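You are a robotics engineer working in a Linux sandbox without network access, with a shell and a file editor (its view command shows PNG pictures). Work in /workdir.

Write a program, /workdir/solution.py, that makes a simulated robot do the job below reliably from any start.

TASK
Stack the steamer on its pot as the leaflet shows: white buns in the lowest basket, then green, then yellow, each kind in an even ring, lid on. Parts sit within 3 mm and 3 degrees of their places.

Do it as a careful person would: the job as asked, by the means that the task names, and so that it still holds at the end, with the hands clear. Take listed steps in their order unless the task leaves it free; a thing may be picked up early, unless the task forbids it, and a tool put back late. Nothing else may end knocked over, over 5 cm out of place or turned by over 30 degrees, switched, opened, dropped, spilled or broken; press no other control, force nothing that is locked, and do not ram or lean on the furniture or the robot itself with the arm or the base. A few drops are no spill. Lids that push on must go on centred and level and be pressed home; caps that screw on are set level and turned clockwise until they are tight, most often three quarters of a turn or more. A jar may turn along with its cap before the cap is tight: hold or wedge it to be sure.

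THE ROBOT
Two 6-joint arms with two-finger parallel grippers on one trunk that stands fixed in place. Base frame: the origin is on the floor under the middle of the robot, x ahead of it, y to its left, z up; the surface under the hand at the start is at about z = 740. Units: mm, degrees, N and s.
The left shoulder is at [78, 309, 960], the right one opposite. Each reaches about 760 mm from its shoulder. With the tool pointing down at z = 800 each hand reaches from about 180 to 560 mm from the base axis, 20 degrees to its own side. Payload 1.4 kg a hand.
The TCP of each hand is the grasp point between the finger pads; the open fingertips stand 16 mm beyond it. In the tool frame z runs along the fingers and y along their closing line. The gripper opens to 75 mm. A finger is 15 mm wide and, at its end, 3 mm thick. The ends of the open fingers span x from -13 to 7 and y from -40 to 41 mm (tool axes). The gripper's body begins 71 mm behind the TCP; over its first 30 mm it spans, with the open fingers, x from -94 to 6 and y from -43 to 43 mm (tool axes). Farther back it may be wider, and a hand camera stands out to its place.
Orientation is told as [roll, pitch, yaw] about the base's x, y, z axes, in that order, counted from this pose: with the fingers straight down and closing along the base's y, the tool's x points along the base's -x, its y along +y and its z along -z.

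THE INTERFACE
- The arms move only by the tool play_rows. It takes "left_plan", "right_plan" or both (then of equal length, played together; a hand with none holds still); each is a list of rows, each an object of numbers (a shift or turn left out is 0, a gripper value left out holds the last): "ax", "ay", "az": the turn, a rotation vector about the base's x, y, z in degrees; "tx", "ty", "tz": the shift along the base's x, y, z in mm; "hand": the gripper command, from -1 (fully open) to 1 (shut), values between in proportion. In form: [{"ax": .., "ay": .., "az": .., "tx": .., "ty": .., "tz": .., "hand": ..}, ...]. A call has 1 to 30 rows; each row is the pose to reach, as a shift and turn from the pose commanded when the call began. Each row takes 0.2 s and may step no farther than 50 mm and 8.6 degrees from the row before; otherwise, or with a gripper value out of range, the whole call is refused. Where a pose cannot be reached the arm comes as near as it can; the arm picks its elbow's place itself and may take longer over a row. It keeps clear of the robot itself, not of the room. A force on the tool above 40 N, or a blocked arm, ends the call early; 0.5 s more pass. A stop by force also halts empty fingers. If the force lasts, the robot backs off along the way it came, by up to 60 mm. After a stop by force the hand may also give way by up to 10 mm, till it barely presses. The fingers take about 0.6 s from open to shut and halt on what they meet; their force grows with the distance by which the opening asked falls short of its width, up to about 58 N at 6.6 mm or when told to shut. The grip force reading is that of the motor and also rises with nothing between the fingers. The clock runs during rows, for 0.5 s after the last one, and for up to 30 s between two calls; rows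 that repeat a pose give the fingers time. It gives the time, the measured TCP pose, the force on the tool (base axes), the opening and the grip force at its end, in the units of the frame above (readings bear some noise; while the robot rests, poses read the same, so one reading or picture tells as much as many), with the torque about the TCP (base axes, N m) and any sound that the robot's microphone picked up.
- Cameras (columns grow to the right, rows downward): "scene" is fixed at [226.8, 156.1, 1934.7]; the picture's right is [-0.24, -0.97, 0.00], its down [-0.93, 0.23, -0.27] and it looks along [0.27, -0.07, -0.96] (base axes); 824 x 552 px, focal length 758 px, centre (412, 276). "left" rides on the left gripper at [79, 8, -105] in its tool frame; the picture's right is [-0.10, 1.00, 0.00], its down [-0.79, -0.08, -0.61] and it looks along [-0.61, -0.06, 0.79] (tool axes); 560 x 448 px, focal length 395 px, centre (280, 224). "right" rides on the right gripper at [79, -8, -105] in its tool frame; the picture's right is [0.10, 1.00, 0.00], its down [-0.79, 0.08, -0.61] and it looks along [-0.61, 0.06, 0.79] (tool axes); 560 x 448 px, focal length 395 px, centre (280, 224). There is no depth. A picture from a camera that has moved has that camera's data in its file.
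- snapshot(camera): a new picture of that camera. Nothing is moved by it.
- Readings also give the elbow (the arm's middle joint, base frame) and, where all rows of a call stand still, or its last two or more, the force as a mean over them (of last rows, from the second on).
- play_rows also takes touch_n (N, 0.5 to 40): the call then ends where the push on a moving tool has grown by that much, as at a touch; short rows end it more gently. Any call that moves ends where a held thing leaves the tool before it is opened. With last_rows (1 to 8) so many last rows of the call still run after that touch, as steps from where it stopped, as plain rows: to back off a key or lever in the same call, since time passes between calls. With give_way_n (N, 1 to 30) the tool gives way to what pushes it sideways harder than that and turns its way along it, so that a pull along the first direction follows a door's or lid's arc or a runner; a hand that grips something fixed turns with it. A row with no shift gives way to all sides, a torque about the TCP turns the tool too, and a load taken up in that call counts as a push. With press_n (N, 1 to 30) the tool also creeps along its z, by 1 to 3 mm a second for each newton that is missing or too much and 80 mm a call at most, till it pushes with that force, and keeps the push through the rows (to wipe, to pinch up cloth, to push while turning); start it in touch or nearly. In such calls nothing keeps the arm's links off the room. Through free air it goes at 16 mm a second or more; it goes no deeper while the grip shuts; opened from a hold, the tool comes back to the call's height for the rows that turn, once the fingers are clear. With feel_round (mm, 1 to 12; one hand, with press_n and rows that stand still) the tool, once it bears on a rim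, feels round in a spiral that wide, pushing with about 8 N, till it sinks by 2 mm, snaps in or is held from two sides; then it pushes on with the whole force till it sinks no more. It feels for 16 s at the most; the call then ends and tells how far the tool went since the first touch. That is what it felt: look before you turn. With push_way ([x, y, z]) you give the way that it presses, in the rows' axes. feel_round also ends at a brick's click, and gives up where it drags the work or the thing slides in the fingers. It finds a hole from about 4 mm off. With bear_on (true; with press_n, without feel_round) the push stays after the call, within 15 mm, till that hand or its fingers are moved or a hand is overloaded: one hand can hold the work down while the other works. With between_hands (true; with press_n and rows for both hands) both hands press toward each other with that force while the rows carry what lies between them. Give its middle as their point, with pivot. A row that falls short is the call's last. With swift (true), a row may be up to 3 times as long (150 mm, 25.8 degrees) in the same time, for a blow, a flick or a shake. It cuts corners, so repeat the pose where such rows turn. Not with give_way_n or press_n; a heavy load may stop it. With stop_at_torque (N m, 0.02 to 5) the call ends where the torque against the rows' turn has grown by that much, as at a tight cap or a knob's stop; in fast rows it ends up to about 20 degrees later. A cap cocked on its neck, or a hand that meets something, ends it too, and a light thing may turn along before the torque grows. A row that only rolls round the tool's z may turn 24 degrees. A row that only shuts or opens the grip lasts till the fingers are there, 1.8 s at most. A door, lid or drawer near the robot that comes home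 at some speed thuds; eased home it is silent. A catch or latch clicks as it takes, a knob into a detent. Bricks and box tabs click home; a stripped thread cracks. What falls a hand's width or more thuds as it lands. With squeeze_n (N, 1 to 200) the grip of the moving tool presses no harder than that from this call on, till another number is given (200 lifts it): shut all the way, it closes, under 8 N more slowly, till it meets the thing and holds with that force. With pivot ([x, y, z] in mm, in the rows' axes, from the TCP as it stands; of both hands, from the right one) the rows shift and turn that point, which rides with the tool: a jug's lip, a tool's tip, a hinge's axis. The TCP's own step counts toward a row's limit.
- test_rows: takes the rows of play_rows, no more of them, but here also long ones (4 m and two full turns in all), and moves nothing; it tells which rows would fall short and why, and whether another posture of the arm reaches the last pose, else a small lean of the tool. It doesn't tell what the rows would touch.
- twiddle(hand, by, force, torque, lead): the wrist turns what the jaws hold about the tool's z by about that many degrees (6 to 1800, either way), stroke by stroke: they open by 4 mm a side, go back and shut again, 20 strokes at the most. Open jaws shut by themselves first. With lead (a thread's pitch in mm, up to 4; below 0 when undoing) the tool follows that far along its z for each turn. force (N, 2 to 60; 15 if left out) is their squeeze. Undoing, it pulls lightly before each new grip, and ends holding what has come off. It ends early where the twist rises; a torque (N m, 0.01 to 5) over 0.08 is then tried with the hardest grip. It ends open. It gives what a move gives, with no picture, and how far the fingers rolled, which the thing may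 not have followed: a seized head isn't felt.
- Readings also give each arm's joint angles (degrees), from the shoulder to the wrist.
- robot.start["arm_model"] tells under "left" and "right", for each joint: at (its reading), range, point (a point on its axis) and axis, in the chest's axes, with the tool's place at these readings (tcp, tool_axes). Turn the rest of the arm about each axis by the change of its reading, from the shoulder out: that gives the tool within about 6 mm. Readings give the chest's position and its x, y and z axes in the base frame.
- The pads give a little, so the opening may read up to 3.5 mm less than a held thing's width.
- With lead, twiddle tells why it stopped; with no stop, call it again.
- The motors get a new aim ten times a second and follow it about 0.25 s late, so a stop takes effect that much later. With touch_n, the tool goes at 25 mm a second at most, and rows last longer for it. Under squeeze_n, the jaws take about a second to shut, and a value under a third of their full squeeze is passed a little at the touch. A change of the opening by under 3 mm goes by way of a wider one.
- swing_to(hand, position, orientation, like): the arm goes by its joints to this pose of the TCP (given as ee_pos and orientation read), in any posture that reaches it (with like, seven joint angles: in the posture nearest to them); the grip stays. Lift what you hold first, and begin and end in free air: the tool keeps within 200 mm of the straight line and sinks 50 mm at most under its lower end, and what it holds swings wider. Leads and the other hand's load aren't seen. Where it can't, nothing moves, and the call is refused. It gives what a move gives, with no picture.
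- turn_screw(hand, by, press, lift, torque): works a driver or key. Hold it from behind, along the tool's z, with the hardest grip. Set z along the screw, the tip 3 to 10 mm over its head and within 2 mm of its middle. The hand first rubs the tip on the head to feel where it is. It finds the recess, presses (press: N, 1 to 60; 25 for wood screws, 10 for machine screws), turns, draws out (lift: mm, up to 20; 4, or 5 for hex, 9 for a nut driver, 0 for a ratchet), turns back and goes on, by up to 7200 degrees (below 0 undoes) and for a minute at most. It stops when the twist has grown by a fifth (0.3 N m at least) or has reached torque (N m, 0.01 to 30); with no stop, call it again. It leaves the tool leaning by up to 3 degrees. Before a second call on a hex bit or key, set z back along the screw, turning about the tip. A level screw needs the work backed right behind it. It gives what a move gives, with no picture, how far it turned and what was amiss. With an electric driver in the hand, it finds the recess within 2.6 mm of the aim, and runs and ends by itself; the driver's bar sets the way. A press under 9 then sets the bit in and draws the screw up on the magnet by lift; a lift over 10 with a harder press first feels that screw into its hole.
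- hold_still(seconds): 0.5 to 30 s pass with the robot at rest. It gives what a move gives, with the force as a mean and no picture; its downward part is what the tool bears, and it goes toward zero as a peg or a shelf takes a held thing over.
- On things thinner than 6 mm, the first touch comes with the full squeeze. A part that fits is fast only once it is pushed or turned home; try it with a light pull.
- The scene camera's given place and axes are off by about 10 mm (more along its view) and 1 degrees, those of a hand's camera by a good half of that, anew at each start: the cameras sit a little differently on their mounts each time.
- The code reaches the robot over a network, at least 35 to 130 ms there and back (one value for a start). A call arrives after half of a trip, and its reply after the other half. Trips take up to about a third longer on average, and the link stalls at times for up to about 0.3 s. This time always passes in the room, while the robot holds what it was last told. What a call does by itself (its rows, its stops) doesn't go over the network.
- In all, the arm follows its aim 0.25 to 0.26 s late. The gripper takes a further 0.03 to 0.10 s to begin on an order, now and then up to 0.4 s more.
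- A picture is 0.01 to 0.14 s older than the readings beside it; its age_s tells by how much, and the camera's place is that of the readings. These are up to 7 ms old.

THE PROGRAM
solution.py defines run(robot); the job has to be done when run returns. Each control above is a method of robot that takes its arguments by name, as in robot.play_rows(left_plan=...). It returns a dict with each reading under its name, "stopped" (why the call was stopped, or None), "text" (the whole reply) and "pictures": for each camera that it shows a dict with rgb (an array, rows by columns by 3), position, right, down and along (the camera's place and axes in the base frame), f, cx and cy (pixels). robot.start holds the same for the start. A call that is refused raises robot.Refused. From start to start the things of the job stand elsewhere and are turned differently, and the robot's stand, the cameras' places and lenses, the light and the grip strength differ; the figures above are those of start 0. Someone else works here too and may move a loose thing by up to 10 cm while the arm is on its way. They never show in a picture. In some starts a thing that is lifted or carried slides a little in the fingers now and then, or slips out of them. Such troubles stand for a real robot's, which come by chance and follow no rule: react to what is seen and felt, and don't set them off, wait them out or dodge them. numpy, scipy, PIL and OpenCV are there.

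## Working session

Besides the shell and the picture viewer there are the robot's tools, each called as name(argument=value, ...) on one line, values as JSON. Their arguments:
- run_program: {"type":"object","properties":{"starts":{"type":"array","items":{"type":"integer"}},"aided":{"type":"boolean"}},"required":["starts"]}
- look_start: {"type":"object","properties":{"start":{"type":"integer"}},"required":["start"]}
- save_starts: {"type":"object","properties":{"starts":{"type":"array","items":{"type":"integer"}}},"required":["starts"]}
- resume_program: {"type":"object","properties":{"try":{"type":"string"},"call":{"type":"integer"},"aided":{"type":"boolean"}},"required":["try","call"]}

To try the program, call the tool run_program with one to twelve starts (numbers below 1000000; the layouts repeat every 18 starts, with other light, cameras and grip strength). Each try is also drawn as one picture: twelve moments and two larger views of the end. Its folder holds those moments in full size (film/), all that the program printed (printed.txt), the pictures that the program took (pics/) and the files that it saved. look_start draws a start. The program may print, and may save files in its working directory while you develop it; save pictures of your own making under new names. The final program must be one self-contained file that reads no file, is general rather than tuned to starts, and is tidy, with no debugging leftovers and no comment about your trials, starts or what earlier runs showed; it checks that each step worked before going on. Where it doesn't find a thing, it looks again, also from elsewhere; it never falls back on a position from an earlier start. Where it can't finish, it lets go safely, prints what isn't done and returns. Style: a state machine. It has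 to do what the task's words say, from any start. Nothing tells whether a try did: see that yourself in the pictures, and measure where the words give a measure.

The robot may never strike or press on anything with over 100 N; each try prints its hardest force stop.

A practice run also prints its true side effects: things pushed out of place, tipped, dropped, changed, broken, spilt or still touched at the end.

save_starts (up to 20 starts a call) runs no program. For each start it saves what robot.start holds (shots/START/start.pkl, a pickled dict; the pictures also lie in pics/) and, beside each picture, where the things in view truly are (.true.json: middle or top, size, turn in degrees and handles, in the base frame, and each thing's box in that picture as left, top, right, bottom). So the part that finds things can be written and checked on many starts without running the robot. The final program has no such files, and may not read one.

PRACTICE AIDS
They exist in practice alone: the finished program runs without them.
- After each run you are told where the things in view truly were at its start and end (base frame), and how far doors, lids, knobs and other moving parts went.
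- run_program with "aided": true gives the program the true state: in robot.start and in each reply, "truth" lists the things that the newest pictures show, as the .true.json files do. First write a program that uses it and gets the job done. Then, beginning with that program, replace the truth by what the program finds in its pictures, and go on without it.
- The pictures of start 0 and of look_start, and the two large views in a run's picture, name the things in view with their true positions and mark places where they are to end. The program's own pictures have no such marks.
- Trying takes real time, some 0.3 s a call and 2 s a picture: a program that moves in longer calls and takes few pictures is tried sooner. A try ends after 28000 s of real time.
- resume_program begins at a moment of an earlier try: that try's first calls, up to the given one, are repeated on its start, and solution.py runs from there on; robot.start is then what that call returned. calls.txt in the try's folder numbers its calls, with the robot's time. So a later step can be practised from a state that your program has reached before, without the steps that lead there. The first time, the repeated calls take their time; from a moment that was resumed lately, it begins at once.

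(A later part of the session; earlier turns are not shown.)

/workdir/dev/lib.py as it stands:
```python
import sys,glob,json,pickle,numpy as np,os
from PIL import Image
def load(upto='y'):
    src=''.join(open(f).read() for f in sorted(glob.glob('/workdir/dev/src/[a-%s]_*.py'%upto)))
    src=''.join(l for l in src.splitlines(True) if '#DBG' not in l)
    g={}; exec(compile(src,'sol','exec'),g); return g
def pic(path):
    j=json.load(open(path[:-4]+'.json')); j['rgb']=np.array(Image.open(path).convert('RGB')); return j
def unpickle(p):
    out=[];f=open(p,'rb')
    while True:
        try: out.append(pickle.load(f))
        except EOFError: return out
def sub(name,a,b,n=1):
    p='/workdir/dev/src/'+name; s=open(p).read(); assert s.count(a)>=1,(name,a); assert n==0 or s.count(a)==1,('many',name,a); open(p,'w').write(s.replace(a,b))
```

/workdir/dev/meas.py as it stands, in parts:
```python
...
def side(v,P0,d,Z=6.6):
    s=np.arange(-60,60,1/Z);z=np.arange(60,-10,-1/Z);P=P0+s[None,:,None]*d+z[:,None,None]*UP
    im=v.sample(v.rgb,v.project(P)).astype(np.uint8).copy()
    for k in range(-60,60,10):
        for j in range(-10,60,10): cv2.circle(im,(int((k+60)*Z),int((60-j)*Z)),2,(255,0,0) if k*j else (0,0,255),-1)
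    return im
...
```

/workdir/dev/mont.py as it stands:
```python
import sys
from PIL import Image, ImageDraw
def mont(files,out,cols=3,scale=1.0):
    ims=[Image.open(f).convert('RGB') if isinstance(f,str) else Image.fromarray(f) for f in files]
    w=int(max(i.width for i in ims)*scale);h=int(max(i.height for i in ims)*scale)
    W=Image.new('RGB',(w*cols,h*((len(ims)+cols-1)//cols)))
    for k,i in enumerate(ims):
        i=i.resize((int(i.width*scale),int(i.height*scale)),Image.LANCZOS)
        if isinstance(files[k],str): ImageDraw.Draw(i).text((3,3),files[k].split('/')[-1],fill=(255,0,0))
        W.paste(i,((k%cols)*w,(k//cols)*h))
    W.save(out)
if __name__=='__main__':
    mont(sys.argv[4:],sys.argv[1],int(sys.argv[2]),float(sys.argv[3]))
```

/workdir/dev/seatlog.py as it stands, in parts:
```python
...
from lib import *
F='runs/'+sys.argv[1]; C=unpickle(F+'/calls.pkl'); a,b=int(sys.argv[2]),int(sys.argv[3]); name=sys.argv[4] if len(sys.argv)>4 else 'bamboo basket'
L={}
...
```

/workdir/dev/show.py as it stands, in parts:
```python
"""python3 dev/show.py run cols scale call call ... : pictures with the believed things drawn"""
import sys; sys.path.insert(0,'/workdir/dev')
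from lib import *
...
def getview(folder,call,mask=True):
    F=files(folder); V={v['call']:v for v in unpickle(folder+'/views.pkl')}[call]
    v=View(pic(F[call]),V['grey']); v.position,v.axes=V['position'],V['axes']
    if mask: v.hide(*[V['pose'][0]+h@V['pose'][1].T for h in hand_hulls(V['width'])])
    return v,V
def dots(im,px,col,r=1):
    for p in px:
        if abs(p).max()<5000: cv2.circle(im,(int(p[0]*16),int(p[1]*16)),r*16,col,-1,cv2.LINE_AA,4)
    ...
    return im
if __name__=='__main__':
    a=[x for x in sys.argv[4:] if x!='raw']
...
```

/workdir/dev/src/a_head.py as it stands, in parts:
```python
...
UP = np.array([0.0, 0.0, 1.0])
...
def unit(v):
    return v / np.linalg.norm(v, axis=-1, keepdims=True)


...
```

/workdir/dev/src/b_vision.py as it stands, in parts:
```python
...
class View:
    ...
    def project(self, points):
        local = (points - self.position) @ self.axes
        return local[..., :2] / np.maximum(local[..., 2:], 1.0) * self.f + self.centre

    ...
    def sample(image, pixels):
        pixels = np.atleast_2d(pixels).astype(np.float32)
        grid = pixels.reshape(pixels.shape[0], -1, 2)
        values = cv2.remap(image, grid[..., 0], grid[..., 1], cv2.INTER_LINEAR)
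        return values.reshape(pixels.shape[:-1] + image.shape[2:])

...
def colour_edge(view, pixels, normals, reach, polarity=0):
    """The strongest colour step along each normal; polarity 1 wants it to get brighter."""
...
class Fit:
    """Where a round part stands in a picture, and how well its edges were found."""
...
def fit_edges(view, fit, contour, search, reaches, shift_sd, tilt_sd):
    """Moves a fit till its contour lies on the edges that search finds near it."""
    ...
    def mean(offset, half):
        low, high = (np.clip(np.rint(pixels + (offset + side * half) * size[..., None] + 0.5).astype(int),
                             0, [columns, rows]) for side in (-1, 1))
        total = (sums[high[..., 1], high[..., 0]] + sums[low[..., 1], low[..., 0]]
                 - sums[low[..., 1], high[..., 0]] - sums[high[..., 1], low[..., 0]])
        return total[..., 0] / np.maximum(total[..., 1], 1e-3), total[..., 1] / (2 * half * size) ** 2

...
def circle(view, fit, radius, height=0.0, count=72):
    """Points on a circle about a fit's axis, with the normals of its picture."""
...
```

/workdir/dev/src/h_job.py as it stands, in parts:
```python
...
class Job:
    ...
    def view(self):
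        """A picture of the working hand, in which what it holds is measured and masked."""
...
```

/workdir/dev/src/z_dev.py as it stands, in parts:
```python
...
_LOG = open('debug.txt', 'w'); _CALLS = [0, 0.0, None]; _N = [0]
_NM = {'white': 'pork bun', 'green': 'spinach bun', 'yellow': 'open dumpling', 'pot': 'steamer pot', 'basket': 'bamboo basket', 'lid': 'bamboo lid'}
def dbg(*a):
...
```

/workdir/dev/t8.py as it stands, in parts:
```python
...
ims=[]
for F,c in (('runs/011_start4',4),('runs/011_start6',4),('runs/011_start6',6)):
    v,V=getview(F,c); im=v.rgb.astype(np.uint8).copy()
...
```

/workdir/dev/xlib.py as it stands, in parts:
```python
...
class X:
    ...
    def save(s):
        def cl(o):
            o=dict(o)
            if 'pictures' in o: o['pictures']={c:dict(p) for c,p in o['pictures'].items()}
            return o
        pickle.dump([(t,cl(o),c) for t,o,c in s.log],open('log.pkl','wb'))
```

```bash
cd /workdir; cat > dev/t9.py <<'E'
import sys; sys.path.insert(0,'/workdir/dev')
from show import *
np.set_printoptions(precision=1,suppress=True,linewidth=200)
D=[]
for F in ('runs/010_start11','runs/011_start11','runs/011_start4','runs/011_start6'):
    VV=unpickle(F+'/views.pkl')
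    for a,b in zip(VV,VV[1:]):
        if b['hold'] and not a['hold'] and b['hold']['kind']=='basket':
            v,V=getview(F,b['call']); v.position,v.axes=V['mount']; D.append((F,b['call'],v,V['hold']))
pickle.dump([(F,c) for F,c,_,_ in D],open('/tmp/held.pkl','wb'))
def fit_held2(view, middle, axis, rings, sd=(2,0.7,2), tilt=2.0):
    count = 120
    def contour(fit):
        return [np.concatenate(parts) for parts in zip(*(circle(view, fit, *ring, count) for ring in rings))]
    points, ring = contour(Fit(middle, axis))[0], np.repeat(np.arange(len(rings)), count)
    radial = np.cross(np.cross(axis, points - middle), axis)
    facing = (unit(radial) * unit(view.position - points)).sum(1) > 0.05
    used = ((ring < 2) | facing) & ((points - view.position) @ view.axes[:, 2] > 20)
    polarity = np.where(ring == 0, 1, -1 * ((ring == 1) & facing))[used]
    f=fit_edges(view, Fit(middle, axis), lambda fit: [part[used] for part in contour(fit)],
                     lambda pixels, normals, reach: colour_edge(view, pixels, normals, reach, polarity),
                     (14, 10, 6, 4, 3, 2.5), sd, tilt)
    return f
if __name__=='__main__':
  for name,rings in (('48',[(64,0),(70,0),(70,-48)]),('47',[(64,0),(70,0),(70,-47)]),('46',[(64,0),(70,0),(70,-46)]),('rim',[(64,0),(70,0)])):
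    R=[]
    for F,c,v,H in D:
        f=fit_held2(v,H['middle'],H['axes'][:,2],rings); s=np.sign(H['middle'][1])
        d=(f.origin-H['middle']); hz=H['axes'][:,2]; fwd=unit(np.cross([0,1,0],hz))
        R.append(np.r_[d@fwd,d[1]*s,d@hz,np.degrees((f.axis-hz)@fwd),np.degrees(f.axis-hz)[1]*s,f.support*10,s])
    R=np.array(R); print(name,'mean',R.mean(0),'sd',R.std(0))
    if name in('47',): print(R.T)
E
python3 dev/t9.py
```

```text
48 mean [ 0.9  0.   1.  -0.3 -1.3  7.3 -0.7] sd [0.6 0.2 0.9 0.4 0.3 1.1 0.7]
47 mean [ 0.7  0.   0.7 -0.2 -1.   6.6 -0.7] sd [0.7 0.3 1.2 0.5 0.5 1.1 0.7]
[[-0.9 -1.1  1.   0.4  1.3  0.7  1.1  1.5  0.4  1.4  1.6  1.  -0.  -0.4  1.3  0.6  0.6  0.6  0.9  1. ]
 [ 0.2 -0.2 -0.4 -0.1  0.2  0.3  0.1  0.1 -0.2  0.2  0.2  0.2 -0.3 -0.2  0.3 -0.5  0.   0.4 -0.1 -0.2]
 [ 0.7  2.7  1.   1.8  0.3  0.1  0.2  0.1  0.2 -1.  -0.6 -0.8  0.7  3.7  0.6  2.1  2.2  0.2 -0.7 -0.1]
 [-0.9  0.4 -0.   0.2 -1.1 -0.1 -0.2 -1.3 -0.6 -0.4 -0.4 -0.   0.1  0.1  0.7 -0.   0.3  0.5 -0.  -0.1]
 [ 0.2 -1.4 -1.2 -1.   0.2 -0.8 -1.  -1.3 -1.2 -1.  -1.3 -1.2 -0.5 -1.7 -0.7 -1.3 -1.2 -0.5 -1.5 -0.8]
 [ 5.5  8.1  7.7  8.2  5.5  6.6  6.1  5.5  7.4  5.7  5.8  5.9  8.3  8.1  6.2  7.7  7.5  6.2  5.4  5. ]
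 [-1.  -1.  -1.   1.  -1.  -1.  -1.  -1.  -1.  -1.  -1.  -1.  -1.  -1.  -1.  -1.  -1.  -1.   1.   1. ]]
46 mean [ 0.1 -0.1  0.7 -0.  -0.8  6.2 -0.7] sd [0.7 0.2 1.1 0.5 0.5 1.  0.7]
rim mean [ 0.5 -0.1  0.6 -0.1 -0.9  5.5 -0.7] sd [0.4 0.2 0.8 0.5 0.6 1.1 0.7]
```

```bash
cd /workdir; cat > dev/t8.py <<'E'
import sys; sys.path.insert(0,'/workdir/dev')
from t9 import *
ims=[]
for F,c,v,H in (D[2],D[15]):
    rings=[(64,0),(70,0),(70,-48)]
    f=fit_held2(v,H['middle'],H['axes'][:,2],rings)
    im=cv2.resize(v.rgb.astype(np.uint8)[:340,:340],None,fx=2.5,fy=2.5,interpolation=cv2.INTER_CUBIC)
    for r in rings:
        P=circle(v,f,*r,120)[0]; P=P[(P-v.position)@v.axes[:,2]>20]
        dots(im,(v.project(P)+0.5)*2.5-0.5,(0,0,255))
    ims.append(im)
mont(ims,'/tmp/m.png',2,1)
E
python3 dev/t8.py
```

```text
(no output)
```

View /tmp/m.png

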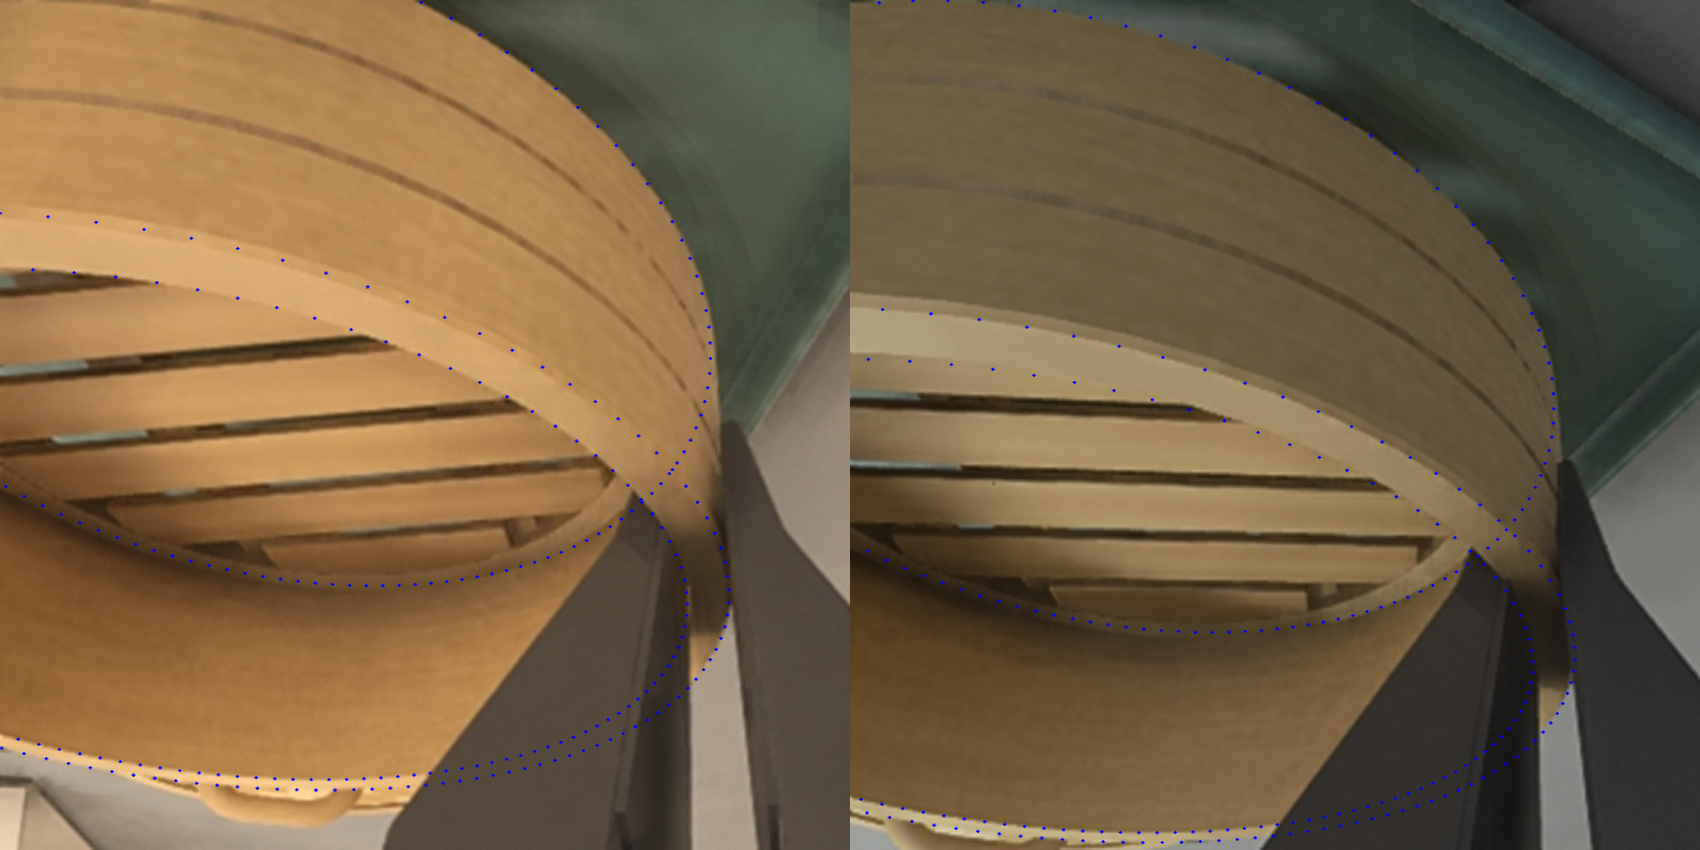

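```bash
cd /workdir; cat > dev/t10.py <<'E'
import sys; sys.path.insert(0,'/workdir/dev')
from show import *
np.set_printoptions(precision=1,suppress=True,linewidth=200)
D=[]
for F in ('runs/009_start11','runs/010_start11','runs/011_start11','runs/011_start4','runs/011_start6'):
    VV=unpickle(F+'/views.pkl')
    for i,(a,b) in enumerate(zip(VV,VV[1:])):
        if a['hold'] and not b['hold'] and a['hold']['kind']=='basket':
            j=i
            while VV[j-1]['hold']: j-=1
            v,V=getview(F,a['call']); v.position,v.axes=V['mount']
            top=[t for t in V['things'] if t[4]][0]
            T=[t for t in V['truth'] if t['name'] in('bamboo basket','steamer pot') and np.hypot(*(np.array(t['centre'][:2])-top[1][:2]))<25]
            T.sort(key=lambda t:t['centre'][2]); 
            true=np.array(T[-1]['centre'])-np.r_[T[-2]['centre'][:2],T[-2]['centre'][2]+(27 if 'basket' in T[-2]['name'] else 38)]
            D.append((v,V,VV[j]['hold'],top,true,T[-1]['yaw']-T[-2]['yaw']))
def held(view, middle, axis, rings, sd=(2,0.7,2), tilt=2.0,reaches=(14, 10, 6, 4, 3, 2.5)):
    """rings: radius,height,side(1 facing,-1 away,0 both),polarity"""
    count = 120
    def contour(fit):
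        return [np.concatenate(parts) for parts in zip(*(circle(view, fit, *ring[:2], count) for ring in rings))]
    points = contour(Fit(middle, axis))[0]; side,pol=np.repeat(np.array(rings)[:,2:],count,0).T
    radial = np.cross(np.cross(axis, points - middle), axis)
    facing = (unit(radial) * unit(view.position - points)).sum(1) - 0.05
    used = (facing*side>=0) & ((points - view.position) @ view.axes[:, 2] > 20)
    return fit_edges(view, Fit(middle, axis), lambda fit: [part[used] for part in contour(fit)],
                     lambda pixels, normals, reach: colour_edge(view, pixels, normals, reach, pol[used]), reaches, sd, tilt)
def test(name,rings,show=False,**k):
    R=[]
    for v,V,H0,top,true,ty in D:
        p,A=V['pose']
        if rings is None: m,ax,s=H0['middle'],H0['axes'][:,2],0
        else: f=held(v,H0['middle'],H0['axes'][:,2],rings,**k); m,ax,s=f.origin,f.axis,f.support
        e=p+A@(m-27*ax)-top[1]-true; fw=unit(-A[:,0]*[1,1,0]); sd=np.cross(UP,fw)
        R.append(np.r_[e@fw,e@sd,e[2],s*10,np.degrees(A@ax)[:2]])
    R=np.array(R); print(name,'mean',R.mean(0),'sd',R.std(0))
    if show: print(R.T)
if __name__=='__main__':
    test('prior',None,True)
    test('old',[(64,0,0,1),(70,0,1,-1),(70,0,-1,0),(70,-48,1,0)],True)
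    for low in (-46.2,-47,-48):
        test('nobevel %s'%low,[(64,0,0,1),(70,-0.4,-1,0),(70,low,1,0)])
        test('bevel top %s'%low,[(64,0,0,1),(69.2,0,1,-1),(69.5,-0.4,-1,0),(70,low,1,0)])
        test('bevel low %s'%low,[(64,0,0,1),(70,-0.8,1,-1),(69.5,-0.4,-1,0),(70,low,1,0)])
E
python3 dev/t10.py
```

```text
prior mean [ 0.2  0.9 -1.9  0.   0.8 -1.5] sd [1.  0.8 0.6 0.  0.7 1.2]
[[ 1.6  2.7  1.8 -0.5  0.4  0.2 -0.9 -1.2 -1.2  0.3  0.2 -0.2 -0.8  1.7 -0.8 -0.2 -0.4 -0.8  0.6  0.3  0.6]
 [ 2.6  2.   1.9  1.  -0.2  1.   1.1  0.5  0.1  0.3  0.7  1.6  1.3  0.1  1.5  0.4  1.5  0.8  0.2 -0.4  0.8]
 [-2.6 -2.7 -2.8 -1.6 -1.4 -1.6 -1.7 -1.6 -2.5 -0.5 -1.3 -2.1 -1.1 -1.5 -2.9 -2.1 -2.2 -1.8 -1.5 -1.4 -2.8]
 [ 0.   0.   0.   0.   0.   0.   0.   0.   0.   0.   0.   0.   0.   0.   0.   0.   0.   0.   0.   0.   0. ]
 [ 0.2  0.4  0.5  0.5  1.9  0.8  1.4  1.6  0.2  0.9  1.6  0.2  1.  -1.4  1.   0.7  1.5  0.7  0.9  0.4  1.6]
 [-1.2 -2.4 -2.7 -1.9  1.1 -2.4 -2.2 -2.5 -0.7 -2.  -2.1 -0.7 -2.4 -0.8 -1.7 -2.2 -2.3 -2.3 -2.   0.3  1.7]]
old mean [ 1.7  0.3 -1.5  6.8  0.1 -0.7] sd [0.9 0.7 0.8 1.  0.7 0.8]
[[ 2.9  3.3  3.3  1.1  1.7  1.6  0.2  0.5  0.7  1.7  1.8  1.6  0.3  2.7  2.   1.5  2.4  2.2  1.4  1.3  1.6]
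 [ 1.8  1.4  1.2  0.1  0.4  0.2  0.4 -0.4 -0.8 -0.3  0.   0.7  0.5 -0.3  0.4 -0.3  1.  -0.1 -0.5  0.2  1.6]
 [-2.1 -2.4 -2.2 -1.3 -0.3 -0.8 -0.8 -1.8 -2.3 -0.6 -0.9 -2.1 -0.5 -2.1 -1.7 -0.7 -2.  -1.5 -0.2 -1.6 -2.9]
 [ 7.7  6.3  6.1  7.8  7.9  7.8  6.9  6.4  4.7  7.5  7.7  6.5  7.3  5.9  6.1  8.5  6.1  6.3  8.2  5.5  5.2]
 [-0.3 -0.6 -0.3  0.   1.1  0.4  0.2  1.3 -0.9  0.2  0.7  0.2  0.5 -1.1 -1.7  0.7  0.1 -0.3  0.7  0.2  1.1]
 [ 0.6 -1.4 -1.4 -0.2  0.3 -0.4 -1.4 -1.4  0.8 -0.6 -0.5  0.3 -0.6 -0.9 -1.1 -1.1 -2.5 -1.  -0.9 -0.9 -0. ]]
nobevel -46.2 mean [ 0.3  0.6 -1.1  6.3  1.  -0.8] sd [0.6 0.7 0.4 0.4 0.9 0.6]
bevel top -46.2 mean [ 0.7  0.6 -1.3  6.   0.2 -0.8] sd [0.7 0.7 0.5 0.6 0.9 1. ]
bevel low -46.2 mean [ 0.2  0.6 -0.9  6.8  0.9 -0.8] sd [0.7 0.7 0.5 0.6 0.8 0.6]
nobevel -47 mean [ 1.   0.5 -1.3  6.4  0.7 -0.8] sd [0.7 0.7 0.5 0.8 0.9 1. ]
bevel top -47 mean [ 1.3  0.5 -1.4  6.4 -0.  -0.9] sd [0.8 0.7 0.6 0.7 1.  0.9]
bevel low -47 mean [ 1.   0.5 -1.2  6.9  0.7 -0.8] sd [0.7 0.6 0.7 0.7 0.8 0.6]
nobevel -48 mean [ 1.6  0.4 -1.1  7.5  0.4 -0.5] sd [0.7 0.6 0.8 1.5 0.7 1. ]
bevel top -48 mean [ 1.9  0.4 -1.5  6.9 -0.2 -0.7] sd [1.  0.7 0.9 1.1 0.9 0.8]
bevel low -48 mean [ 1.7  0.4 -1.1  7.8  0.2 -0.5] sd [0.7 0.7 0.7 1.  0.7 0.6]
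```

```bash
cd /workdir; cat > dev/t8.py <<'E'
import sys; sys.path.insert(0,'/workdir/dev')
from t10 import *
for rin in (63,63.5,64,64.5):
    for low in (-46,-47,-48,-49):
        test('rin %s low %s'%(rin,low),[(rin,0,0,1),(70,-0.8,1,-1),(69.5,-0.4,-1,0),(70,low,1,0)],sd=(3,2,3))
v,V,H0,top,true,ty=D[15]
f=held(v,H0['middle'],H0['axes'][:,2],[(64,0,0,1),(70,-0.8,1,-1),(69.5,-0.4,-1,0),(70,-48,1,0)],sd=(3,2,3))
# unwrap wall and rim
first=unit(np.cross(f.axis,[0,1,0])); 
ang=np.radians(np.arange(0,360,0.4)); rad=np.cos(ang)[:,None]*first+np.sin(ang)[:,None]*np.cross(f.axis,first)
hs=np.arange(4,-56,-0.15); P=f.origin+70*rad[None]+hs[:,None,None]*f.axis
a=v.sample(v.rgb,v.project(P)); a[[np.argmin(abs(hs-h)) for h in (0,-10,-20,-30,-40,-48)],::8]=[255,0,0]
rs=np.arange(58,76,0.075); P=f.origin+rs[:,None,None]*rad[None]
b=v.sample(v.rgb,v.project(P)); b[[np.argmin(abs(rs-h)) for h in (64,70)],::8]=[255,0,0]
Image.fromarray(np.clip(np.vstack([a,b])*1.3,0,255).astype(np.uint8)).resize((1800,1280)).save('/tmp/m.png')
E
python3 dev/t8.py
```

```text
rin 63 low -46 mean [ 0.2  0.6 -1.1  5.8  1.  -0.8] sd [0.7 0.7 0.5 0.3 0.7 0.6]
rin 63 low -47 mean [ 1.1  0.5 -1.4  5.9  0.6 -0.8] sd [0.8 0.7 0.6 0.5 0.8 0.7]
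rin 63 low -48 mean [ 2.   0.3 -1.7  6.2  0.2 -0.7] sd [0.9 0.7 0.8 0.8 0.8 0.9]
rin 63 low -49 mean [ 2.6  0.2 -1.7  6.4 -0.2 -0.7] sd [1.1 0.8 0.9 0.9 0.8 0.9]
rin 63.5 low -46 mean [ 0.1  0.6 -0.8  6.7  0.9 -0.8] sd [0.7 0.7 0.6 0.5 0.7 0.7]
rin 63.5 low -47 mean [ 1.1  0.5 -1.2  6.8  0.5 -0.9] sd [0.8 0.7 0.8 0.7 0.7 0.9]
rin 63.5 low -48 mean [ 2.   0.3 -1.5  7.3  0.1 -0.7] sd [0.8 0.7 0.8 0.9 0.7 0.9]
rin 63.5 low -49 mean [ 2.8  0.1 -1.7  7.4 -0.2 -0.6] sd [1.  0.8 0.8 0.9 0.7 0.9]
rin 64 low -46 mean [ 0.   0.6 -0.7  6.9  1.  -0.8] sd [0.7 0.7 0.6 0.8 0.7 0.6]
rin 64 low -47 mean [ 0.9  0.5 -1.   7.2  0.6 -0.7] sd [0.6 0.7 0.8 1.1 0.7 0.7]
rin 64 low -48 mean [ 1.8  0.4 -1.   7.9  0.1 -0.6] sd [0.6 0.7 0.6 1.2 0.7 0.8]
rin 64 low -49 mean [ 2.7  0.3 -1.4  7.8 -0.2 -0.5] sd [0.9 0.7 0.7 1.1 0.7 0.9]
rin 64.5 low -46 mean [-0.1  0.6 -0.6  5.8  0.9 -0.9] sd [0.6 0.7 0.7 0.5 0.7 0.7]
rin 64.5 low -47 mean [ 0.9  0.5 -0.9  6.1  0.5 -0.8] sd [0.7 0.7 0.7 0.5 0.7 0.9]
rin 64.5 low -48 mean [ 1.9  0.5 -1.2  6.5  0.  -0.9] sd [0.8 0.7 0.7 0.7 0.7 1. ]
rin 64.5 low -49 mean [ 2.8  0.3 -1.7  6.3 -0.3 -0.9] sd [0.8 0.7 0.7 0.5 0.8 1.1]
```

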